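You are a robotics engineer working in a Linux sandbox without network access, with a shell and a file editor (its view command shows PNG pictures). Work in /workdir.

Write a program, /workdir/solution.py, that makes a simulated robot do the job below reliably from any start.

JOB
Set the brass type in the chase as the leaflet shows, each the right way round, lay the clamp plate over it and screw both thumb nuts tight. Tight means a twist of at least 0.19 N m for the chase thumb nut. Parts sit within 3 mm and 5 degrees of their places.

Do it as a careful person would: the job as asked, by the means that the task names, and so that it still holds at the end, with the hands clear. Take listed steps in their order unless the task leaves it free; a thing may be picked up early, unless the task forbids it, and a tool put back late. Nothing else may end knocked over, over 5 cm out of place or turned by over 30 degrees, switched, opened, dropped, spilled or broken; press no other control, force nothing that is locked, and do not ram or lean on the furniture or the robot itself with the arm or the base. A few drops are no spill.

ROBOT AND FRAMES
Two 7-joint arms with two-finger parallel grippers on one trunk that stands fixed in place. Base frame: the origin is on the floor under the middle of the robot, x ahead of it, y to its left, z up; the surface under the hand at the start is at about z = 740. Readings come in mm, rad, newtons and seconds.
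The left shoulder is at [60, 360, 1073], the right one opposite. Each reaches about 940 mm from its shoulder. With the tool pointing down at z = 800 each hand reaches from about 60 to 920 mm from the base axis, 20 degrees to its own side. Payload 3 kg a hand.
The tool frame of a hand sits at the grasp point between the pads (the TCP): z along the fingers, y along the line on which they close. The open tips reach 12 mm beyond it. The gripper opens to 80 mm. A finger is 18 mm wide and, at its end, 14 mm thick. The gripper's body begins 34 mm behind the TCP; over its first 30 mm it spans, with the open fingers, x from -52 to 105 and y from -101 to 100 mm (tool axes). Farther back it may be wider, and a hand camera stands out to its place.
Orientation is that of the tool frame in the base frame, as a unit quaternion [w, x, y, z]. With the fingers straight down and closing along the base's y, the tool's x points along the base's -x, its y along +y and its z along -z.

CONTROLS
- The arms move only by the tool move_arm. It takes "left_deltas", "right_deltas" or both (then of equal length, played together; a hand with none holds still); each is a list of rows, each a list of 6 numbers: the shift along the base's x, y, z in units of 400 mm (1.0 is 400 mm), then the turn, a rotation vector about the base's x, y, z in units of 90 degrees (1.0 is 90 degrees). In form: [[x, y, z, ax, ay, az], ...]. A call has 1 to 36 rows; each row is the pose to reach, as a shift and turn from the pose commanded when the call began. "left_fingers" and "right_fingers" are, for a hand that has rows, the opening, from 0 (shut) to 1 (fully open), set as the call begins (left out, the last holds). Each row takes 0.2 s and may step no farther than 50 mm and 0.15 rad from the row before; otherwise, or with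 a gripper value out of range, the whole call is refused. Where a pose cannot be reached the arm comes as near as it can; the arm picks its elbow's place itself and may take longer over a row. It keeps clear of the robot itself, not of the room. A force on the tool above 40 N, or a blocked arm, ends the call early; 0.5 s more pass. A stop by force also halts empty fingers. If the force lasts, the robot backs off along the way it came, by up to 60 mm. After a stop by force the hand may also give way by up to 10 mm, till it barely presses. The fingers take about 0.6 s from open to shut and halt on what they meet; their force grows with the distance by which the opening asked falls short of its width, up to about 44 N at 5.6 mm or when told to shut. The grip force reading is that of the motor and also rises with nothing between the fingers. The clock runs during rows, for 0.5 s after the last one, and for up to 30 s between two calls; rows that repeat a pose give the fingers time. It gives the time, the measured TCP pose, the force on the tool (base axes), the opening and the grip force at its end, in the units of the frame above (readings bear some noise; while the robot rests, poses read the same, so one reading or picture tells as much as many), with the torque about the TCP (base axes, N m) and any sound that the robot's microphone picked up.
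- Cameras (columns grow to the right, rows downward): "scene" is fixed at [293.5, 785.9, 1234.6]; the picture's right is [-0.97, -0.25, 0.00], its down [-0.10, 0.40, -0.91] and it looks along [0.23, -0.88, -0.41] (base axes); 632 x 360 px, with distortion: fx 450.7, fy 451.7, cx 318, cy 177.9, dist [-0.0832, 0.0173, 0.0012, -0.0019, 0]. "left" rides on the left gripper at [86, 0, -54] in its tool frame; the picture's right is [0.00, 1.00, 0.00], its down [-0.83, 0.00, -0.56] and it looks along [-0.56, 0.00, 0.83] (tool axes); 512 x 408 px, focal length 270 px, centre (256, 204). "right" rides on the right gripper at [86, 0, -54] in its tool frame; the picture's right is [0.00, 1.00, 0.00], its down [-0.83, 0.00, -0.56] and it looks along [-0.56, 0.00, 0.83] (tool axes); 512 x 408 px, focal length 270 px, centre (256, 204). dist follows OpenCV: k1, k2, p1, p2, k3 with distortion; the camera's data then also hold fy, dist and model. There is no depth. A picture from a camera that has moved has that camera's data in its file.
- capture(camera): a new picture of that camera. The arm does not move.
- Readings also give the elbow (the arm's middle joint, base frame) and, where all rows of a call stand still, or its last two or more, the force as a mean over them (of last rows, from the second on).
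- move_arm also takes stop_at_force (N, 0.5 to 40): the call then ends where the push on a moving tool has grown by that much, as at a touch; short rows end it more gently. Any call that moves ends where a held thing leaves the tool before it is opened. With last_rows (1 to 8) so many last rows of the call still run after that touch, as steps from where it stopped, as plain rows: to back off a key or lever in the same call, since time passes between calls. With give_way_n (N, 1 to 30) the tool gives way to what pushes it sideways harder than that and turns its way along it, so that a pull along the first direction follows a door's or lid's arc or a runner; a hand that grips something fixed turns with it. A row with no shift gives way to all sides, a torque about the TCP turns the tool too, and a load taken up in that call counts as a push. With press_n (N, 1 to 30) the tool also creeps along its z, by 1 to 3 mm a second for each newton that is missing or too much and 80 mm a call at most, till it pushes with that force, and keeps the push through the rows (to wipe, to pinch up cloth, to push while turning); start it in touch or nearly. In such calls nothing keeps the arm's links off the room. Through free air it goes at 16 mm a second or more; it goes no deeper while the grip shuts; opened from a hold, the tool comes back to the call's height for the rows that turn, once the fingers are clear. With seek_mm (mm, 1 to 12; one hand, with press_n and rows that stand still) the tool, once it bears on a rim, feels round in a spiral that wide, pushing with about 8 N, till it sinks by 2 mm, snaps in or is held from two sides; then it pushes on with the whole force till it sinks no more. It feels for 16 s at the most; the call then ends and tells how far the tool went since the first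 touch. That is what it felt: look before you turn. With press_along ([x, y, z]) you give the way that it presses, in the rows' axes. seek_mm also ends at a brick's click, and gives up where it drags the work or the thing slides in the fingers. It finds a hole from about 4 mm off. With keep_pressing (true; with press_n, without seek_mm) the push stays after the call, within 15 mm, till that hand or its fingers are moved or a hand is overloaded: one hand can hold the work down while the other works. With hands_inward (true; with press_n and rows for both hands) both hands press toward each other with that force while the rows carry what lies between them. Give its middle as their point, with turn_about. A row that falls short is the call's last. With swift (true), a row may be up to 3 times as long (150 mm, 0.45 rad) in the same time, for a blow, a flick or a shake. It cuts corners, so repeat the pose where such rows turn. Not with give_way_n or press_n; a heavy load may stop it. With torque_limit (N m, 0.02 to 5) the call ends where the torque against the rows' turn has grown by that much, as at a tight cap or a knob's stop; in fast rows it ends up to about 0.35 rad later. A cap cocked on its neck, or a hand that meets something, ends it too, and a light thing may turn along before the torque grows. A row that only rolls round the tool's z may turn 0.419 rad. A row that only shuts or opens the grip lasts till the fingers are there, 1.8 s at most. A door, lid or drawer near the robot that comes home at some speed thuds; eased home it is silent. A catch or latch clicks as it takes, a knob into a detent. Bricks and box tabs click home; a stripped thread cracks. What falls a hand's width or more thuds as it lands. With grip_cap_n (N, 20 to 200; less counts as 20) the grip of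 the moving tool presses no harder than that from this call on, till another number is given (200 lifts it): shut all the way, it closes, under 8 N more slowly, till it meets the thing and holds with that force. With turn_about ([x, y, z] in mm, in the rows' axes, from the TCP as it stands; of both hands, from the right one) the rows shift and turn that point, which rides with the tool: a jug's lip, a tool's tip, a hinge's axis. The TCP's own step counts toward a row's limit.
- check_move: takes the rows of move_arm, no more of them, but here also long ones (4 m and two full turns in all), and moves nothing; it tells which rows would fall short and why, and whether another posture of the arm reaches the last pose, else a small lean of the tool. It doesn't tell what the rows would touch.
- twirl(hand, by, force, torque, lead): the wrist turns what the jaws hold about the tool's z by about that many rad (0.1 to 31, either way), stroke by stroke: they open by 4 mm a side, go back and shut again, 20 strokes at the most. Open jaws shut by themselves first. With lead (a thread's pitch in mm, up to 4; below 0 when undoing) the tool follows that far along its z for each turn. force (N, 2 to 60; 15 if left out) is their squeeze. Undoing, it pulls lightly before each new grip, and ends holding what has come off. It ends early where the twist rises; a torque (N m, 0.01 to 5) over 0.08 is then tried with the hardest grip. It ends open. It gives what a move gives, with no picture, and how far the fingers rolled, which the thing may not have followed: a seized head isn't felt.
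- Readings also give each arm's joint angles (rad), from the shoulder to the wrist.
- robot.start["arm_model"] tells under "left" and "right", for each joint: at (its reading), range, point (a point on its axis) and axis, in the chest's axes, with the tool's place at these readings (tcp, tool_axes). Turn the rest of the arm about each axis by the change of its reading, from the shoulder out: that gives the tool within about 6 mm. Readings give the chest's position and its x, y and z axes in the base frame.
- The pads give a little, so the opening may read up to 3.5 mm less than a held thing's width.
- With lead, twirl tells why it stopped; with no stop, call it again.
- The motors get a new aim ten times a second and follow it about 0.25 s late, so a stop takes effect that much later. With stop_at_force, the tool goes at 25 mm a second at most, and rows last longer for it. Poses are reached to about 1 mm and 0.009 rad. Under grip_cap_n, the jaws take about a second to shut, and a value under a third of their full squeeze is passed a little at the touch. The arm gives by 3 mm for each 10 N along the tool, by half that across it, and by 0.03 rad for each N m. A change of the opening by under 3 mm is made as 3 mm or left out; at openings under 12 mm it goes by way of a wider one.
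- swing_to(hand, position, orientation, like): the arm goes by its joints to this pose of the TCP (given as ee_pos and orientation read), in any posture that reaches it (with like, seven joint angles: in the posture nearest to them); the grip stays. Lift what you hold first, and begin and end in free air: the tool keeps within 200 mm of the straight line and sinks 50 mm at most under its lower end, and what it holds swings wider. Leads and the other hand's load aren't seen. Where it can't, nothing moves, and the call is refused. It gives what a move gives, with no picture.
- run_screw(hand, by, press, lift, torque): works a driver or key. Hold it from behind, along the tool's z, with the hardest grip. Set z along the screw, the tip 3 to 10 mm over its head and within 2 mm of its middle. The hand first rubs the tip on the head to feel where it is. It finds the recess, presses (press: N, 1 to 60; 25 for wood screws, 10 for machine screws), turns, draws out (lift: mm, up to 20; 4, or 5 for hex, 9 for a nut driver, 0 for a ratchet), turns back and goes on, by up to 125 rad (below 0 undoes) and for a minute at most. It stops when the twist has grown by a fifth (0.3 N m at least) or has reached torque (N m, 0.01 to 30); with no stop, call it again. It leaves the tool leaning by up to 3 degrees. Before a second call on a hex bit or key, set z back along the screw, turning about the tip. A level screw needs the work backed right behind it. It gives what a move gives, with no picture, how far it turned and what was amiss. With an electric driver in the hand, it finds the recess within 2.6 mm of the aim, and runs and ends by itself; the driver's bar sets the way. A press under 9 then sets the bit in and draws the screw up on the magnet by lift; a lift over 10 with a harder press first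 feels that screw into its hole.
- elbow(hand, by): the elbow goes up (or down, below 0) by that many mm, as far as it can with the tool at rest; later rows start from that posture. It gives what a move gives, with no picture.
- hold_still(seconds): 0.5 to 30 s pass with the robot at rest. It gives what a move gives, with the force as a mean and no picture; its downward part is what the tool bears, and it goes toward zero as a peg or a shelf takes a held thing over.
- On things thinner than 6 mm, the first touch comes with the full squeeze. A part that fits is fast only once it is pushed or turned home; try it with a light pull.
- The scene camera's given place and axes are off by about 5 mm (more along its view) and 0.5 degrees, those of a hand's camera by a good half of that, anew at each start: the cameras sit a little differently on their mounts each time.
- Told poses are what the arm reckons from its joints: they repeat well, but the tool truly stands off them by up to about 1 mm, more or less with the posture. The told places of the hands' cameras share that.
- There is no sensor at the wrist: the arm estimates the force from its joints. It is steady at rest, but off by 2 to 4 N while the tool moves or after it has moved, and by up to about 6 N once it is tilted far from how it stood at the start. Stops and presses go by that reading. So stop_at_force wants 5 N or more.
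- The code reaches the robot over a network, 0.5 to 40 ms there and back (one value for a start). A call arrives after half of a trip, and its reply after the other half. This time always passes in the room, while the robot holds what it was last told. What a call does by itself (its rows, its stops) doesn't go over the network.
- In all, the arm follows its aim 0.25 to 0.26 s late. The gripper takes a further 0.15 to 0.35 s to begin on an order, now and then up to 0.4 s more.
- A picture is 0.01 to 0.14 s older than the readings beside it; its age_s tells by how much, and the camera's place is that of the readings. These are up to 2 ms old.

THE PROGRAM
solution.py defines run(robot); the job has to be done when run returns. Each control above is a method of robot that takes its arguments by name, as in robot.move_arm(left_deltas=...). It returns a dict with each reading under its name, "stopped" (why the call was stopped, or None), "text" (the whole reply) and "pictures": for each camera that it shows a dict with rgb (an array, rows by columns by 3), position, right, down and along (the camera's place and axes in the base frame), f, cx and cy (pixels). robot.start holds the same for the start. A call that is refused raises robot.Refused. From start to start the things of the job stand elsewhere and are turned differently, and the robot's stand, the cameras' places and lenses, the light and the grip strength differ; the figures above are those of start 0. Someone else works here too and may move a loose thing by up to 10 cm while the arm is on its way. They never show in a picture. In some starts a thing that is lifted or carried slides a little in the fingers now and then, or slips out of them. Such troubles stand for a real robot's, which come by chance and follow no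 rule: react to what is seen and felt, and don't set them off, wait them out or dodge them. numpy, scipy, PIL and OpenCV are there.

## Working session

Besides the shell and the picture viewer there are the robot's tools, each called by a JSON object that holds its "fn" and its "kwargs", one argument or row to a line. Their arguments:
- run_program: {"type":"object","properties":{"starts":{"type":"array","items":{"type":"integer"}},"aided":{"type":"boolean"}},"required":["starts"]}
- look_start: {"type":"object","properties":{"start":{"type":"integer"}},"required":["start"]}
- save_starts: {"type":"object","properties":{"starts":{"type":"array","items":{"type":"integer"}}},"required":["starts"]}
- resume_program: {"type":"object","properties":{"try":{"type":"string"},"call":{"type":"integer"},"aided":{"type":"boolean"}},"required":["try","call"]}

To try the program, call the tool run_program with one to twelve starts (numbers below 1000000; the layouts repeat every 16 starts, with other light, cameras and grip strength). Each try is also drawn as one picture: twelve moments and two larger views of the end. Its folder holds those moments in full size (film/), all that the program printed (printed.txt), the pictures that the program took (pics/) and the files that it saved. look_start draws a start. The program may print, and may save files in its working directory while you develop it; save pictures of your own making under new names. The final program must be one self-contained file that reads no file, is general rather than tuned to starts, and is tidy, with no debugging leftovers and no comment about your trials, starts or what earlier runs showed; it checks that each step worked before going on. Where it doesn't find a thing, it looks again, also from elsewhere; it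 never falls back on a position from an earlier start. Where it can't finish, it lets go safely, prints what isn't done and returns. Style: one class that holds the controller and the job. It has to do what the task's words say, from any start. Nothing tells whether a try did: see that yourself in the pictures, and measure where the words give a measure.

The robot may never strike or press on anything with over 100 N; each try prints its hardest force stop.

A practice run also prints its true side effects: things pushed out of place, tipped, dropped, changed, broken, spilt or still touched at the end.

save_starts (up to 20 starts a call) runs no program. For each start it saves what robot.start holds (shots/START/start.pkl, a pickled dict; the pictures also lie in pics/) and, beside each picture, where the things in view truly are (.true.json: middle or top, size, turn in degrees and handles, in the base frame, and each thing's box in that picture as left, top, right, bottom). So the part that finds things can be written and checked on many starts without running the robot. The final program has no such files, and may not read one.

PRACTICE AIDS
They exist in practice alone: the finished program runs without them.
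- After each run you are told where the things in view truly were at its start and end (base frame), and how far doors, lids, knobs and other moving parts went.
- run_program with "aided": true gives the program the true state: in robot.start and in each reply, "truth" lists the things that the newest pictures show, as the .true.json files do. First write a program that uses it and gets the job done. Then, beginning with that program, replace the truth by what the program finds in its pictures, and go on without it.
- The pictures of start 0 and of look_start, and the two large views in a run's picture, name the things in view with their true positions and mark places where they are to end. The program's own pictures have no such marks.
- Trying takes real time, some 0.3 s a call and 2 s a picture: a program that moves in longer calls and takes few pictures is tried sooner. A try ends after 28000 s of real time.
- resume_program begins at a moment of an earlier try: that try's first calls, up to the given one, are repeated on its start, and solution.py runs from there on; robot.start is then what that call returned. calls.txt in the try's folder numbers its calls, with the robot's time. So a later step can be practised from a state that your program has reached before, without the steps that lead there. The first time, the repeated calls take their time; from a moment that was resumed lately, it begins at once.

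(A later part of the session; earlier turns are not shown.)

View /tmp/m_scene0.png

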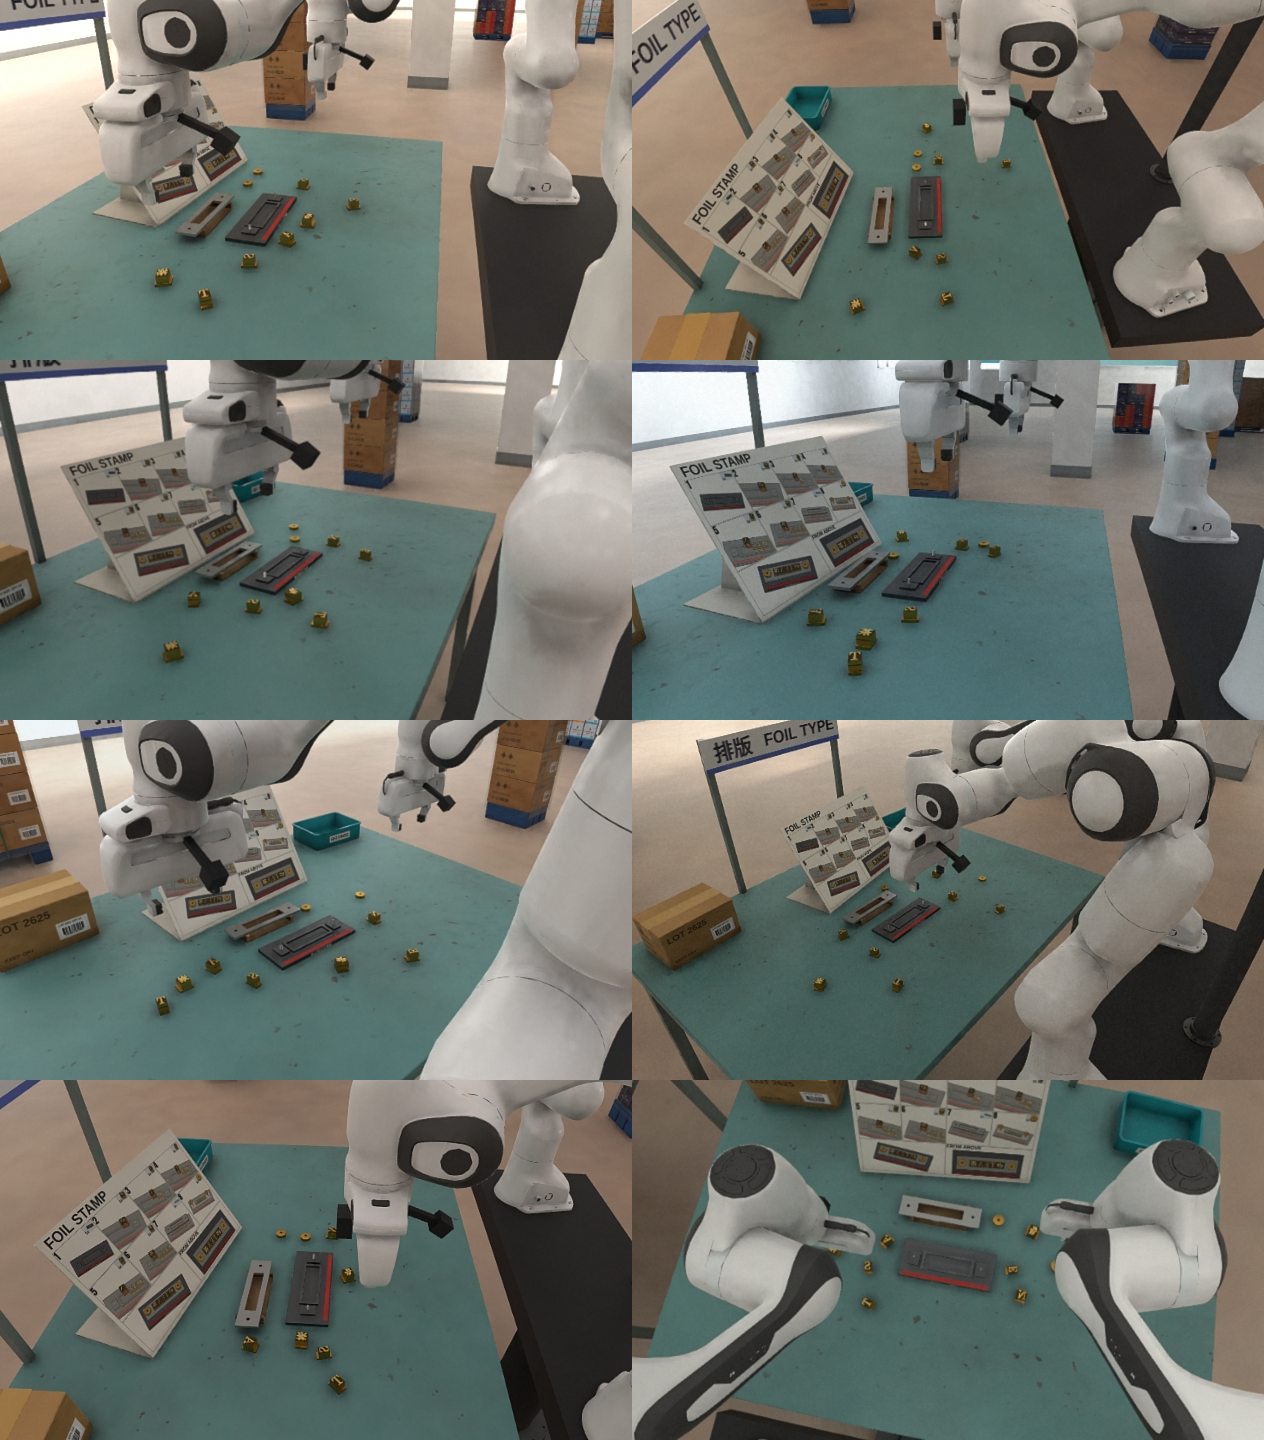

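```bash
mkdir -p /workdir/dev; cd /workdir; cat > dev/base.py <<'E'
import numpy as np, cv2, pickle
from scipy.spatial.transform import Rotation as Rot
DOWN = np.array([[-1.,0,0],[0,1,0],[0,0,-1]])
def ori(yaw=0,pitch=0):
    """yaw about base z; pitch>0 turns the fingers forward (away from camera side)"""
    return Rot.from_euler('z',yaw,degrees=True).as_matrix() @ Rot.from_euler('y',-pitch,degrees=True).as_matrix() @ DOWN
CAM=np.array([86,0,-54.])
class B:
    def __init__(s,robot):
        s.r=robot; s.last=robot.start; s.cmd={}
        for h in ('left','right'):
            s.cmd[h]=s.pose(h)
        s.n=0
    def pose(s,h):
        q=s.last[h+'_orientation']
        return np.array(s.last[h+'_ee_pos'],float), Rot.from_quat([q[1],q[2],q[3],q[0]]).as_matrix()
    def go(s,h,p,R=None,step=40,astep=0.14,hold=0,**kw):
        p0,R0=s.cmd[h]; p=np.array(p,float)
        if R is None: R=R0
        rv=Rot.from_matrix(R@R0.T).as_rotvec()
        n=max(1,int(np.ceil(max(np.linalg.norm(p-p0)/step,np.linalg.norm(rv)/astep))))
        rows=[list((p-p0)*k/n/400)+list(rv*k/n/(np.pi/2)) for k in range(1,n+1)]
        rows+= [rows[-1]]*hold
        if 'fingers' in kw: kw[h+'_fingers']=kw.pop('fingers')
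        s.last=s.r.move_arm(**{h+'_deltas':rows},**kw)
        s.cmd[h]=(p,R)
        if s.last['stopped']:
            print('stopped',s.last['stopped']); s.cmd[h]=s.pose(h)
        return s.last
    def snap(s,h,name=None):
        r=s.r.capture(camera=h); p=r['pictures'][h]
        if name: pickle.dump(dict(p,reply={k:v for k,v in r.items() if k!='pictures'}),open(f'{name}.pkl','wb')); cv2.imwrite(f'{name}.png',p['rgb'][...,::-1])
        return p
    def look(s,h,target,dist,yaw=0,pitch=0,name=None):
        R=ori(yaw,pitch); al=R@np.array([-0.563,0,0.8265])
        c=np.array(target)-al*dist
        s.go(h,c-R@CAM,R,hold=1)
        return s.snap(h,name)
E
cat dev/base.py > solution.py; cat >> solution.py <<'E'
def run(robot):
    b=B(robot)
    T={t['name']:t for t in robot.start['truth']} if isinstance(robot.start['truth'],list) else robot.start['truth']
    print(T.keys())
    r=b.go('left',[500,400,1050]); print(r.keys()); print(r['text']); print(r['pictures'].keys())
    c=np.array([930,-171,873.]); yaw=-5
    u=np.array([np.sin(np.radians(5)),np.cos(np.radians(5)),0]); up=np.array([0.45,-0.04,0.89])
    c=c-np.array([25,0,0])
    b.look('right',c,330,yaw,29,'leaf_all')
    k=0
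    for v in (70,0,-80):
        for w in (130,45,-45,-130):
            b.look('right',c+u*w+up*v,165,yaw,29 if v>-50 else 15,f'leaf_{k}'); k+=1
    b.go('right',[600,-150,950],ori())
    b.look('right',[640,-50,750],200,0,-34,'chase_top')
    b.look('right',[640,-50,750],170,0,0,'chase_obl')
    b.look('right',[640,-50,750],170,90,0,'chase_obl2')
    b.go('right',[600,-150,900],ori())
    b.look('right',[760,-10,750],170,0,0,'plate_obl')
    b.look('right',[746,-208,750],140,0,0,'nut_obl')
    b.look('right',[600,-230,750],140,0,0,'n_obl')
    b.look('right',[535,-47,750],140,0,0,'sprig_obl')
E
```

```text
(no output)
```

{"fn": "run_program", "kwargs": {
  "starts": [0],
  "aided": true
}}

```text
start 0: the program ran to its end; ended at 43 s after 43 calls; force stops 0; side effects: none; picture: runs/003_start0/film.png
truly, at the start (base frame, mm): sprig die middle [535.0, -47.0, 752.0], turned 94.0 degrees; letter t type middle [629.0, 252.0, 752.0], turned -142.0 degrees; letter e type middle [452.0, -150.0, 752.0], turned -65.0 degrees; letter a type middle [556.0, 36.0, 752.0], turned -107.0 degrees; tea character type middle [731.0, 218.0, 752.0], turned 114.0 degrees; clamp plate middle [760.0, -10.0, 761.0], turned -90.0 degrees; chase thumb nut middle [746.0, -208.0, 745.0], turned 60.0 degrees; chase thumb nut middle [749.0, -289.0, 745.0], turned 138.0 degrees; letter n type middle [600.0, -230.0, 752.0], turned -94.0 degrees; letter s type middle [600.0, 130.0, 752.0], turned -76.0 degrees; type chase middle [640.0, -50.0, 754.0], turned -90.0 degrees; leaflet middle [930.0, -171.0, 873.0], turned -95.0 degrees
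truly, at the end (base frame, mm): sprig die middle [535.0, -47.0, 752.0], turned 94.0 degrees; letter t type middle [629.0, 252.0, 752.0], turned -142.0 degrees; letter e type middle [452.0, -150.0, 752.0], turned -65.0 degrees; letter a type middle [556.0, 36.0, 752.0], turned -107.0 degrees; tea character type middle [731.0, 218.0, 752.0], turned 114.0 degrees; clamp plate middle [760.0, -10.0, 761.0], turned -90.0 degrees; chase thumb nut middle [746.0, -208.0, 745.0], turned 60.0 degrees; chase thumb nut middle [749.0, -289.0, 745.0], turned 138.0 degrees; type chase middle [640.0, -50.0, 754.0], turned -90.0 degrees; letter n type middle [600.0, -230.0, 752.0], turned -94.0 degrees; letter s type middle [600.0, 130.0, 752.0], turned -76.0 degrees; leaflet middle [930.0, -171.0, 873.0], turned -95.0 degrees
dict_keys(['sprig die', 'letter t type', 'letter e type', 'letter a type', 'tea character type', 'clamp plate', 'chase thumb nut', 'letter n type', 'letter s type', 'type chase', 'leaflet'])
dict_keys(['stopped', 'text', 'time_s', 'left_ee_pos', 'left_orientation', 'left_contact_force', 'left_wrist_torque', 'left_gripper_width', 'left_grip_force', 'left_joint angles', 'left_elbow', 'right_ee_pos', 'right_orientation', 'right_contact_force', 'right_wrist_torque', 'right_gripper_width', 'right_grip_force', 'right_joint angles', 'right_elbow', "left joints allow a turn about the tool's z of", 'chest position', 'chest axes', 'truth', 'pictures'])
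time_s: 1.5
left_ee_pos: [499.3, 400.4, 1049.9]
left_orientation: [0.002, 0.001, 1.0, -0.001]
left_contact_force: [1.5, 1.2, 1.0]
left_wrist_torque: [0.04, 0.04, -0.17]
left_gripper_width: 79.9
left_grip_force: 0.1
left_joint angles: [-0.012, -0.298, -0.077, 2.45, -0.024, 0.984, -0.073]
left_elbow: [46.0, 366.0, 1399.0]
right_ee_pos: [534.6, -218.6, 1005.0]
right_orientation: [0.0, 0.0, 1.0, 0.0]
right_contact_force: [-0.8, -0.2, -0.6]
right_wrist_torque: [0.06, -0.14, 0.21]
right_gripper_width: 79.9
right_grip_force: 0.0
right_joint angles: [0.202, -0.073, 0.087, 2.339, 0.009, 0.876, 0.284]
right_elbow: [116.1, -341.2, 1394.1]
left joints allow a turn about the tool's z of: [4.363, -2.269]
chest position: [0.2, 0.1, 1073.0]
chest axes: [[1.0, 0.0001, -0.0003], [-0.0001, 1.0, 0.0001], [0.0003, -0.0001, 1.0]]
dict_keys([])
```

```bash
cd /workdir; ls runs/003_start0 runs/003_start0/*/ | head -100; cat runs/003_start0/calls.txt | head; cd runs/003_start0; python3 -c "
from PIL import Image
Image.open('leaf_all.png').rotate(180).resize((1536,1224),Image.LANCZOS).save('/tmp/a.png')"
```

```text
runs/003_start0:
calls.txt
chase_obl.pkl
chase_obl.png
chase_obl2.pkl
chase_obl2.png
chase_top.pkl
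chase_top.png
film
film.png
leaf_0.pkl
leaf_0.png
leaf_1.pkl
leaf_1.png
leaf_10.pkl
leaf_10.png
leaf_11.pkl
leaf_11.png
leaf_2.pkl
leaf_2.png
leaf_3.pkl
leaf_3.png
leaf_4.pkl
leaf_4.png
leaf_5.pkl
leaf_5.png
leaf_6.pkl
leaf_6.png
leaf_7.pkl
leaf_7.png
leaf_8.pkl
leaf_8.png
leaf_9.pkl
leaf_9.png
leaf_all.pkl
leaf_all.png
n_obl.pkl
n_obl.png
nut_obl.pkl
nut_obl.png
pics
plate_obl.pkl
plate_obl.png
printed.txt
solution.py
sprig_obl.pkl
sprig_obl.png

runs/003_start0/film/:
00_0s.png
01_5s.png
02_5s.png
03_12s.png
04_19s.png
05_25s.png
06_25s.png
07_32s.png
08_37s.png
09_43s.png
10_43s.png
11_43s.png

runs/003_start0/pics/:
000_left.json
000_left.png
000_right.json
000_right.png
000_scene.json
000_scene.png
003_right.json
003_right.png
006_right.json
006_right.png
008_right.json
008_right.png
010_right.json
010_right.png
012_right.json
012_right.png
015_right.json
015_right.png
017_right.json
017_right.png
019_right.json
019_right.png
021_right.json
021_right.png
024_right.json
024_right.png
026_right.json
026_right.png
028_right.json
028_right.png
030_right.json
030_right.png
034_right.json
034_right.png
036_right.json
036_right.png
039_right.json
1 1.5 s move_arm
2 3.3 s move_arm
3 3.3 s capture
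4 5.3 s move_arm
5 5.4 s capture
6 7.1 s move_arm
7 7.1 s capture
8 8.6 s move_arm
9 8.7 s capture
10 10.0 s move_arm
```

View /workdir/runs/003_start0/film.png

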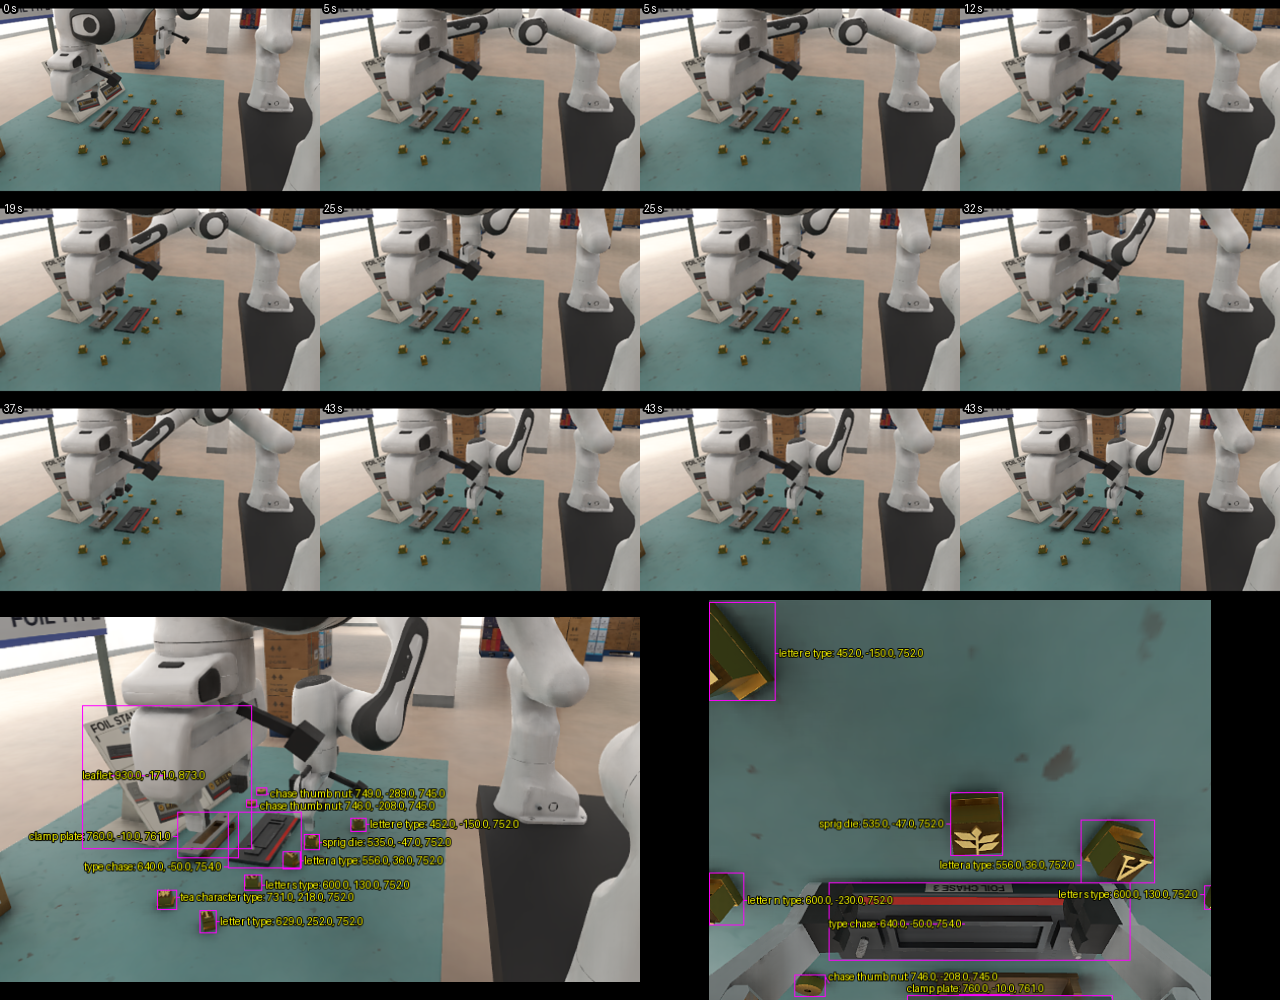

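View /tmp/a.png

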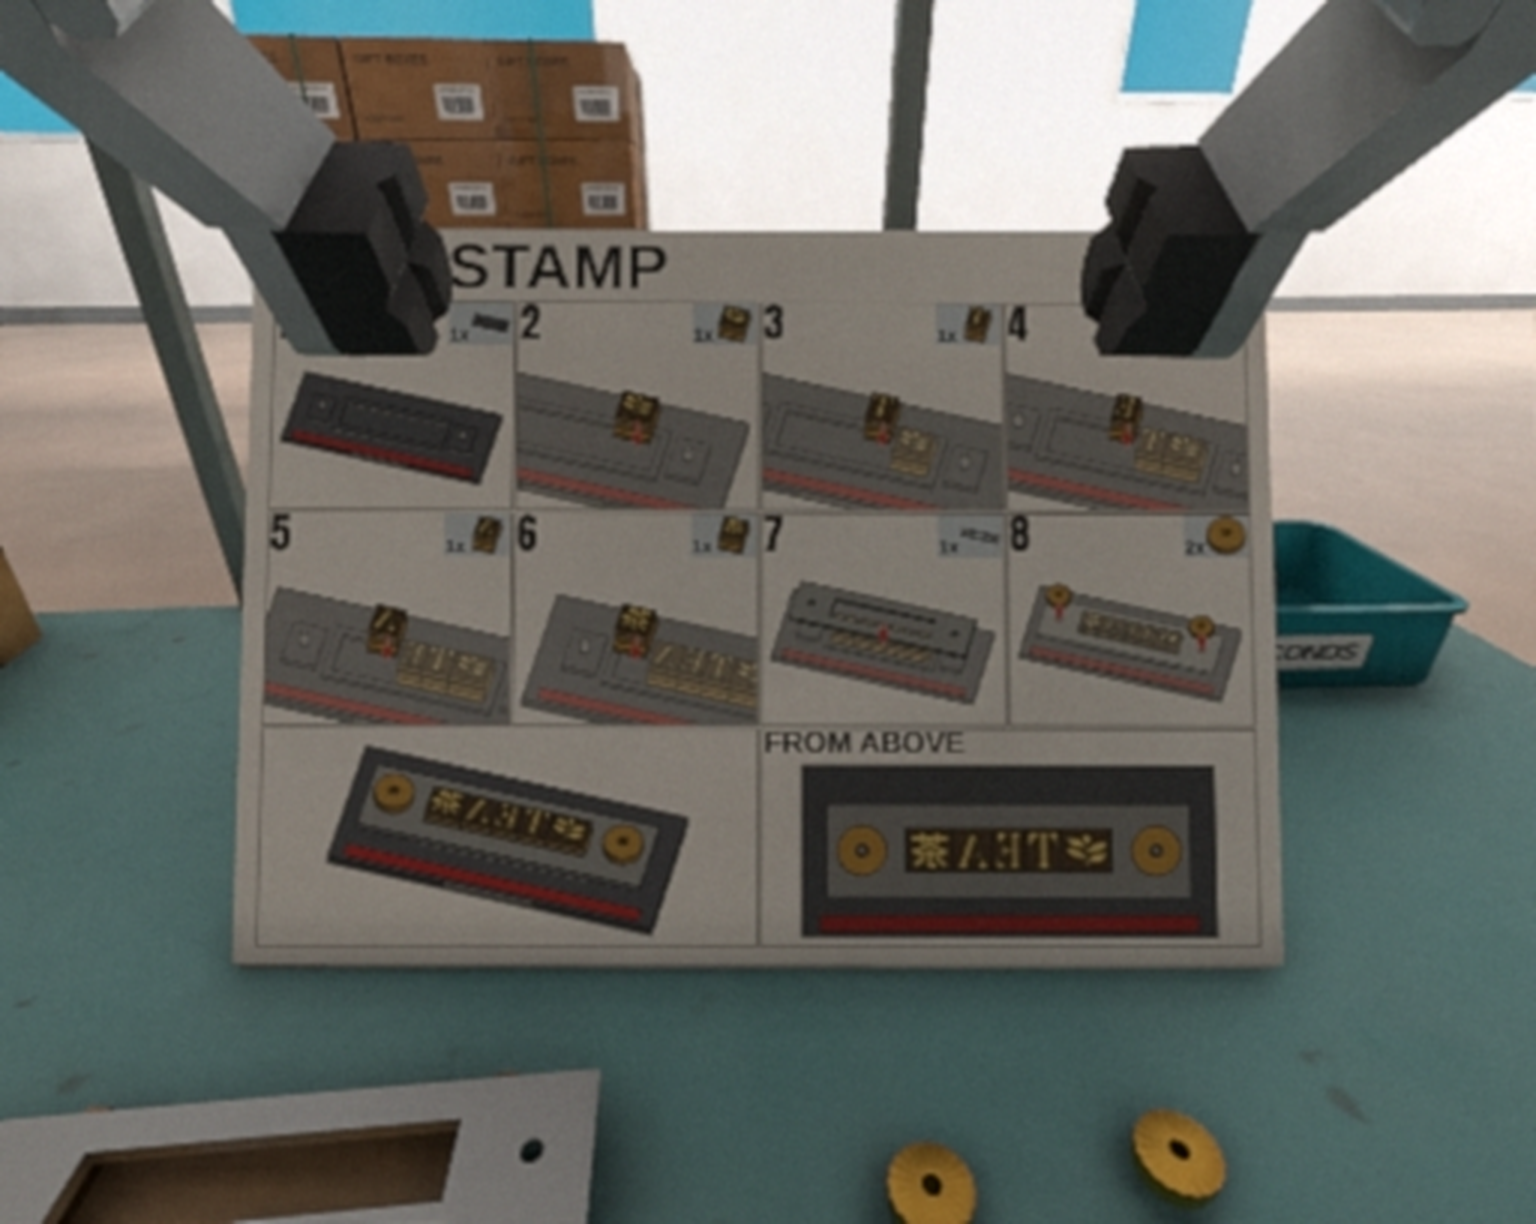

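```bash
cd /workdir/runs/003_start0; cat > /workdir/dev/mont.py <<'E'
import sys
from PIL import Image
out,cols,sc,rot=sys.argv[1],int(sys.argv[2]),float(sys.argv[3]),int(sys.argv[4])
ims=[Image.open(f).convert('RGB').rotate(rot) for f in sys.argv[5:]]
ims=[m.resize((int(m.width*sc),int(m.height*sc)),Image.LANCZOS) for m in ims]
w=max(m.width for m in ims);h=max(m.height for m in ims)
M=Image.new('RGB',(w*cols,h*((len(ims)+cols-1)//cols)))
for i,m in enumerate(ims): M.paste(m,((i%cols)*w,(i//cols)*h))
M.save(out)
E
python3 /workdir/dev/mont.py /tmp/a.png 2 1.6 180 leaf_1.png leaf_3.png leaf_5.png leaf_7.png;python3 /workdir/dev/mont.py /tmp/b.png 1 2.5 180 leaf_10.png;python3 /workdir/dev/mont.py /tmp/c.png 2 1.7 180 chase_top.png chase_obl.png chase_obl2.png plate_obl.png
```

```text
(no output)
```

View /tmp/a.png

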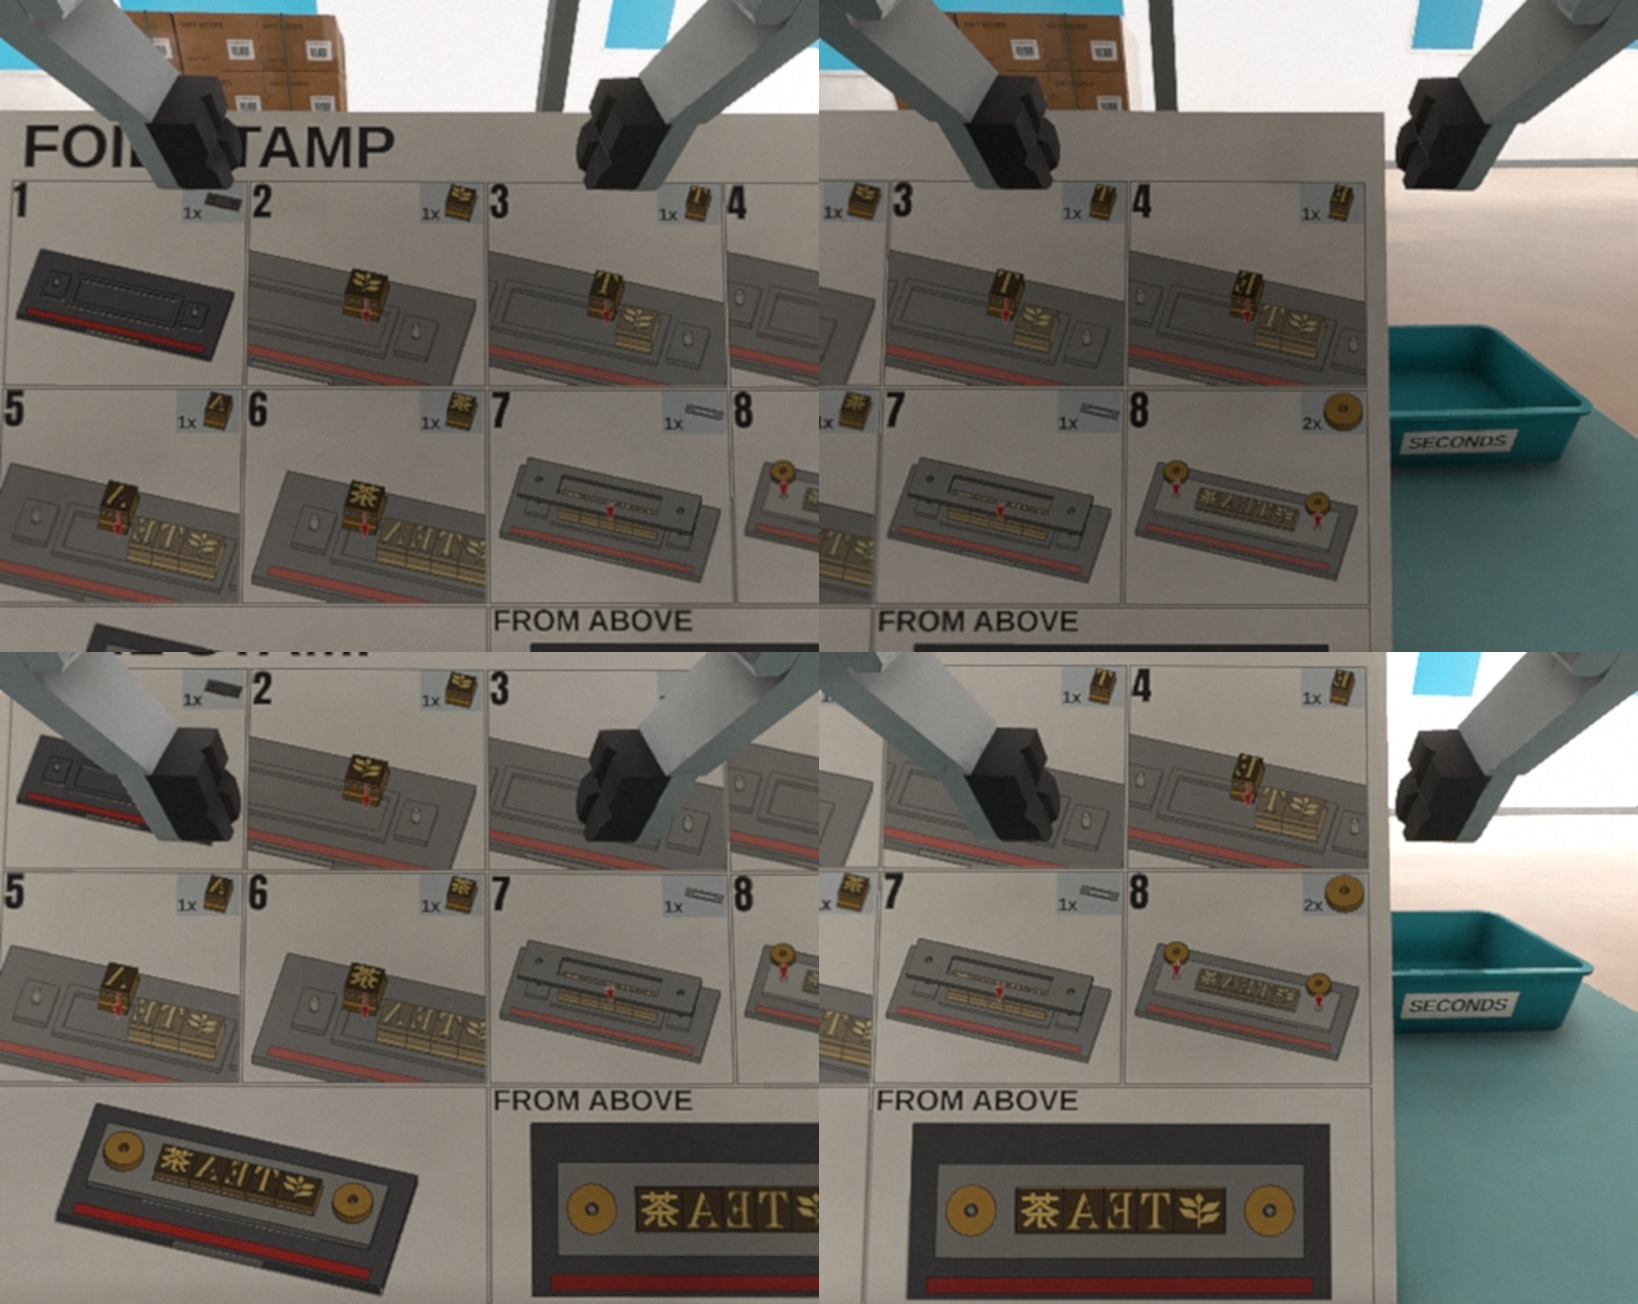

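View /tmp/b.png

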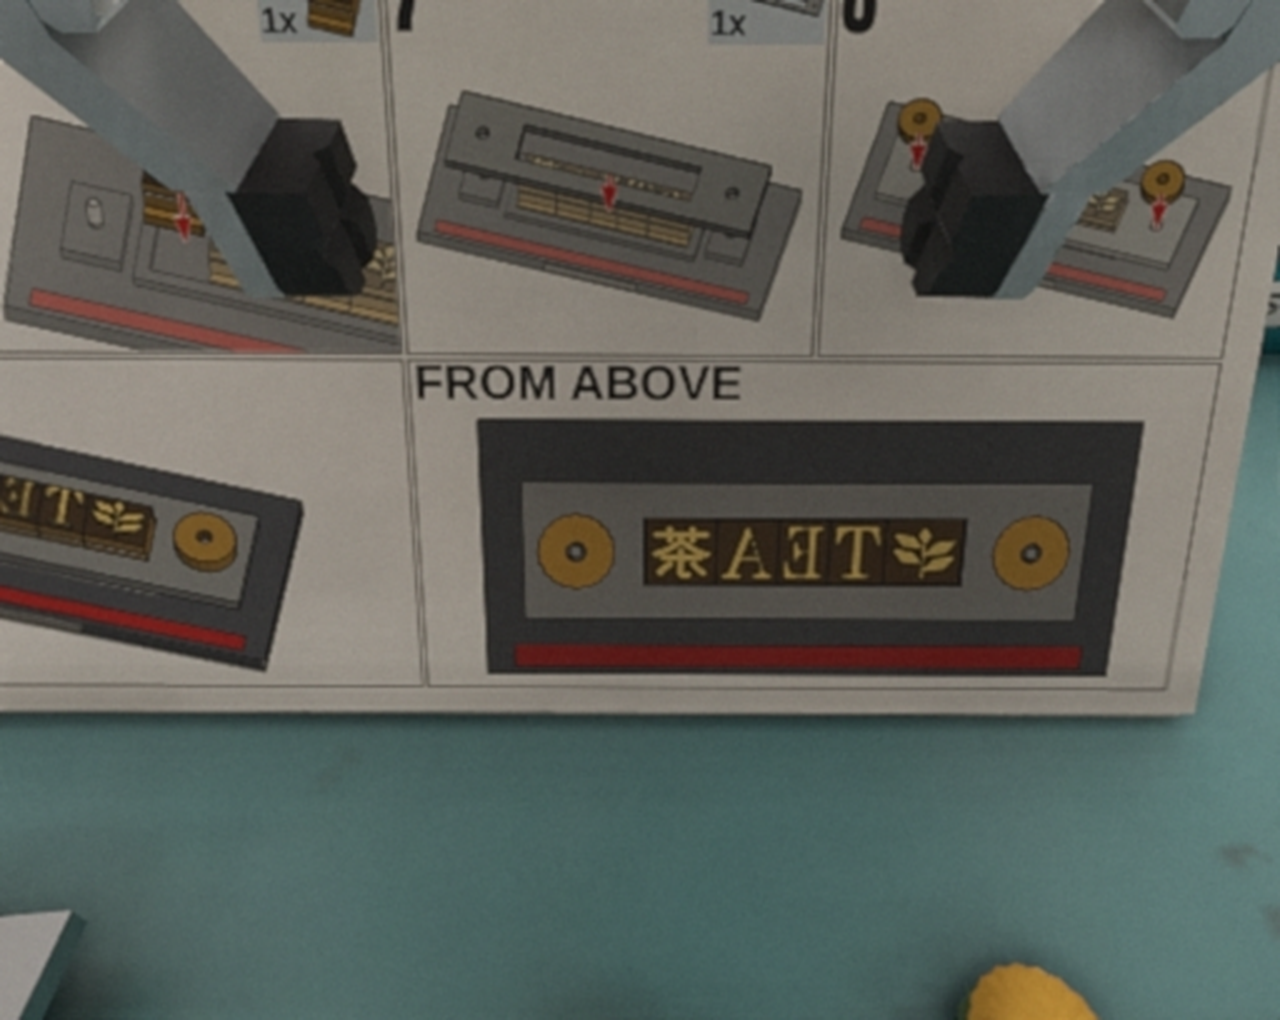

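View /tmp/c.png

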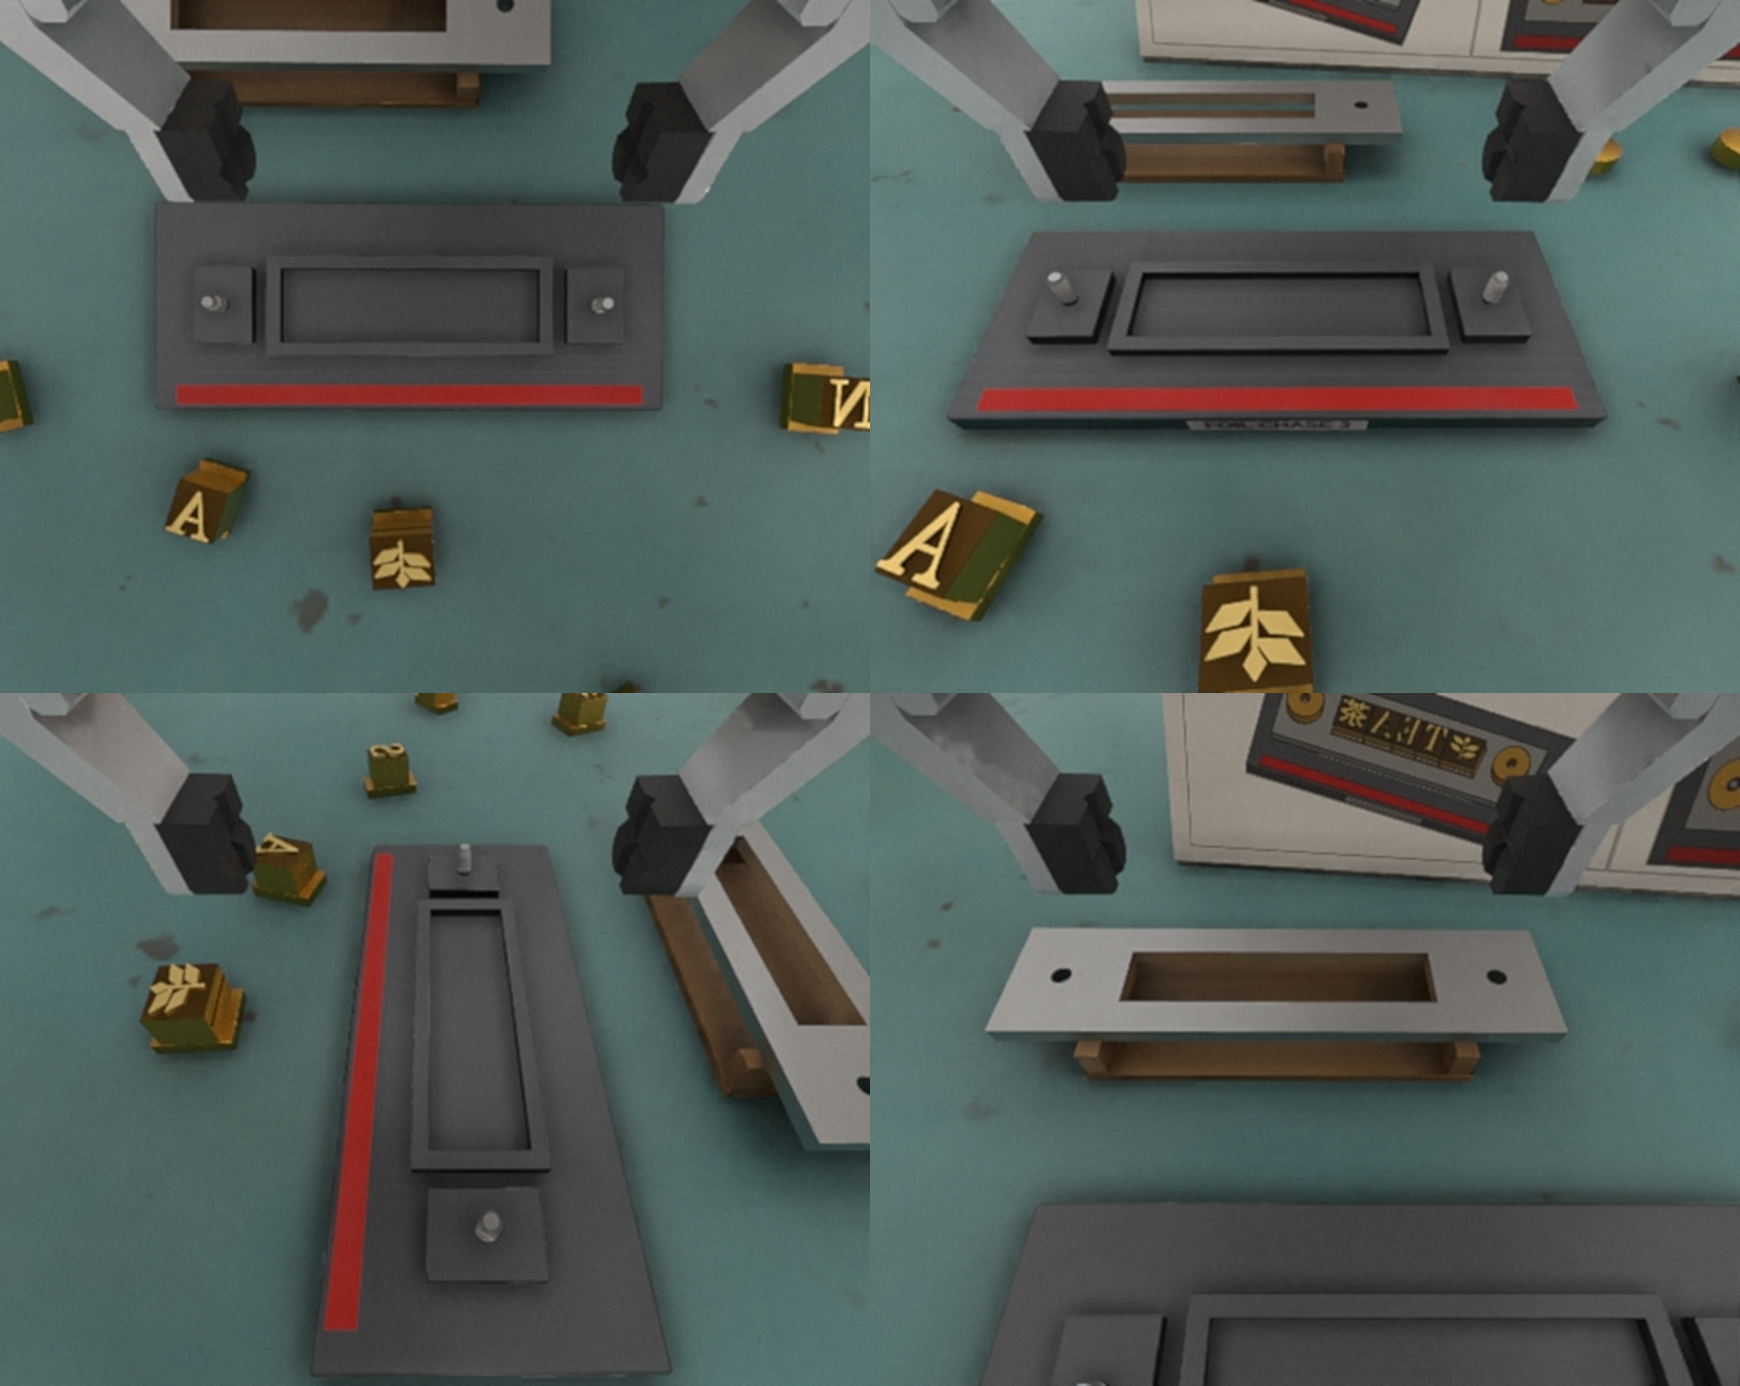

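```bash
cd /workdir; cat > dev/geo.py <<'E'
import numpy as np, cv2, pickle
from scipy.spatial.transform import Rotation as Rot
def load(f):
    p=pickle.load(open(f,'rb')); return p
def camRT(p):
    R=np.array([p['right'],p['down'],p['along']],float).T
    u,_,vt=np.linalg.svd(R); return u@vt, np.array(p['position'],float)
def proj(p,X,RT=None):
    R,t=RT or camRT(p); Y=(np.asarray(X,float)-t)@R
    return np.stack([p['f']*Y[...,0]/Y[...,2]+p['cx'],p['f']*Y[...,1]/Y[...,2]+p['cy']],-1)
def tool(r,h):
    q=r[h+'_orientation']; return Rot.from_quat([q[1],q[2],q[3],q[0]]).as_matrix(),np.array(r[h+'_ee_pos'],float)
E
python3 - <<'E'
import sys; sys.path.insert(0,'dev')
from geo import *
np.set_printoptions(precision=3,suppress=True)
for s in range(8):
    st=pickle.load(open(f'shots/{s}/start.pkl','rb'))
    for h in ('left','right'):
        Rt,t=tool(st,h); R,c=camRT(st['pictures'][h])
        print(s,h,Rt.T@(c-t),Rot.from_matrix(Rt.T@R).as_euler('xyz',degrees=True))
import glob
for f in sorted(glob.glob('runs/003_start0/*.pkl'))[:8]:
    p=load(f); Rt,t=tool(p['reply'],'right'); R,c=camRT(p)
    print(f,t,Rt.T@(c-t),Rot.from_matrix(Rt.T@R).as_euler('xyz',degrees=True), p['position'],p['right'])
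from PIL import Image
M=Image.new('RGB',(1536,4*300))
for s in range(4):
    im=Image.open(f'shots/{s}/pics/000_right.png').crop((0,268,512,368)).resize((1536,300),Image.LANCZOS); M.paste(im,(0,s*300))
M.save('/tmp/a.png')
E
cd runs/003_start0; python3 /workdir/dev/mont.py /tmp/b.png 2 1.6 180 nut_obl.png n_obl.png
```

```text
0 left [ 86.1  -0.6 -54.5] [-34.257  -0.041  90.019]
0 right [ 87.3  -0.4 -54.6] [-34.27   -0.032  89.984]
1 left [ 85.409   0.009 -54.229] [-34.232  -0.011  90.002]
1 right [ 86.3  -0.9 -54.4] [-34.167   0.002  89.983]
2 left [ 86.1  -0.8 -54.4] [-34.254   0.03   89.965]
2 right [ 87.   -0.6 -54.6] [-34.288   0.048  90.022]
3 left [ 86.708  -0.5   -53.827] [-34.286   0.02   89.995]
3 right [ 87.208   0.565 -54.627] [-34.289   0.065  90.082]
4 left [ 86.091  -0.8   -54.372] [-34.254   0.013  90.033]
4 right [ 87.2  -0.9 -54.8] [-34.237   0.018  90.098]
5 left [ 86.5   0.8 -54.2] [-34.213  -0.005  89.983]
5 right [ 85.2   0.4 -54.7] [-34.211  -0.026  89.954]
6 left [ 86.6  -0.1 -54.2] [-34.265   0.007  90.023]
6 right [ 86.287   0.909 -54.574] [-34.29    0.045  90.039]
7 left [ 86.5  -0.5 -54.6] [-34.205  -0.053  90.033]
7 right [ 86.991   0.391 -54.775] [-34.151   0.001  89.988]Traceback (most recent call last):
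  File "<stdin>", line 11, in <module>
  File "/workdir/dev/geo.py", line 12, in tool
    q=r[h+'_orientation']; return Rot.from_quat([q[1],q[2],q[3],q[0]]).as_matrix(),np.array(r[h+'_ee_pos'],float)
      ~^^^^^^^^^^^^^^^^^^
KeyError: 'right_orientation'
```

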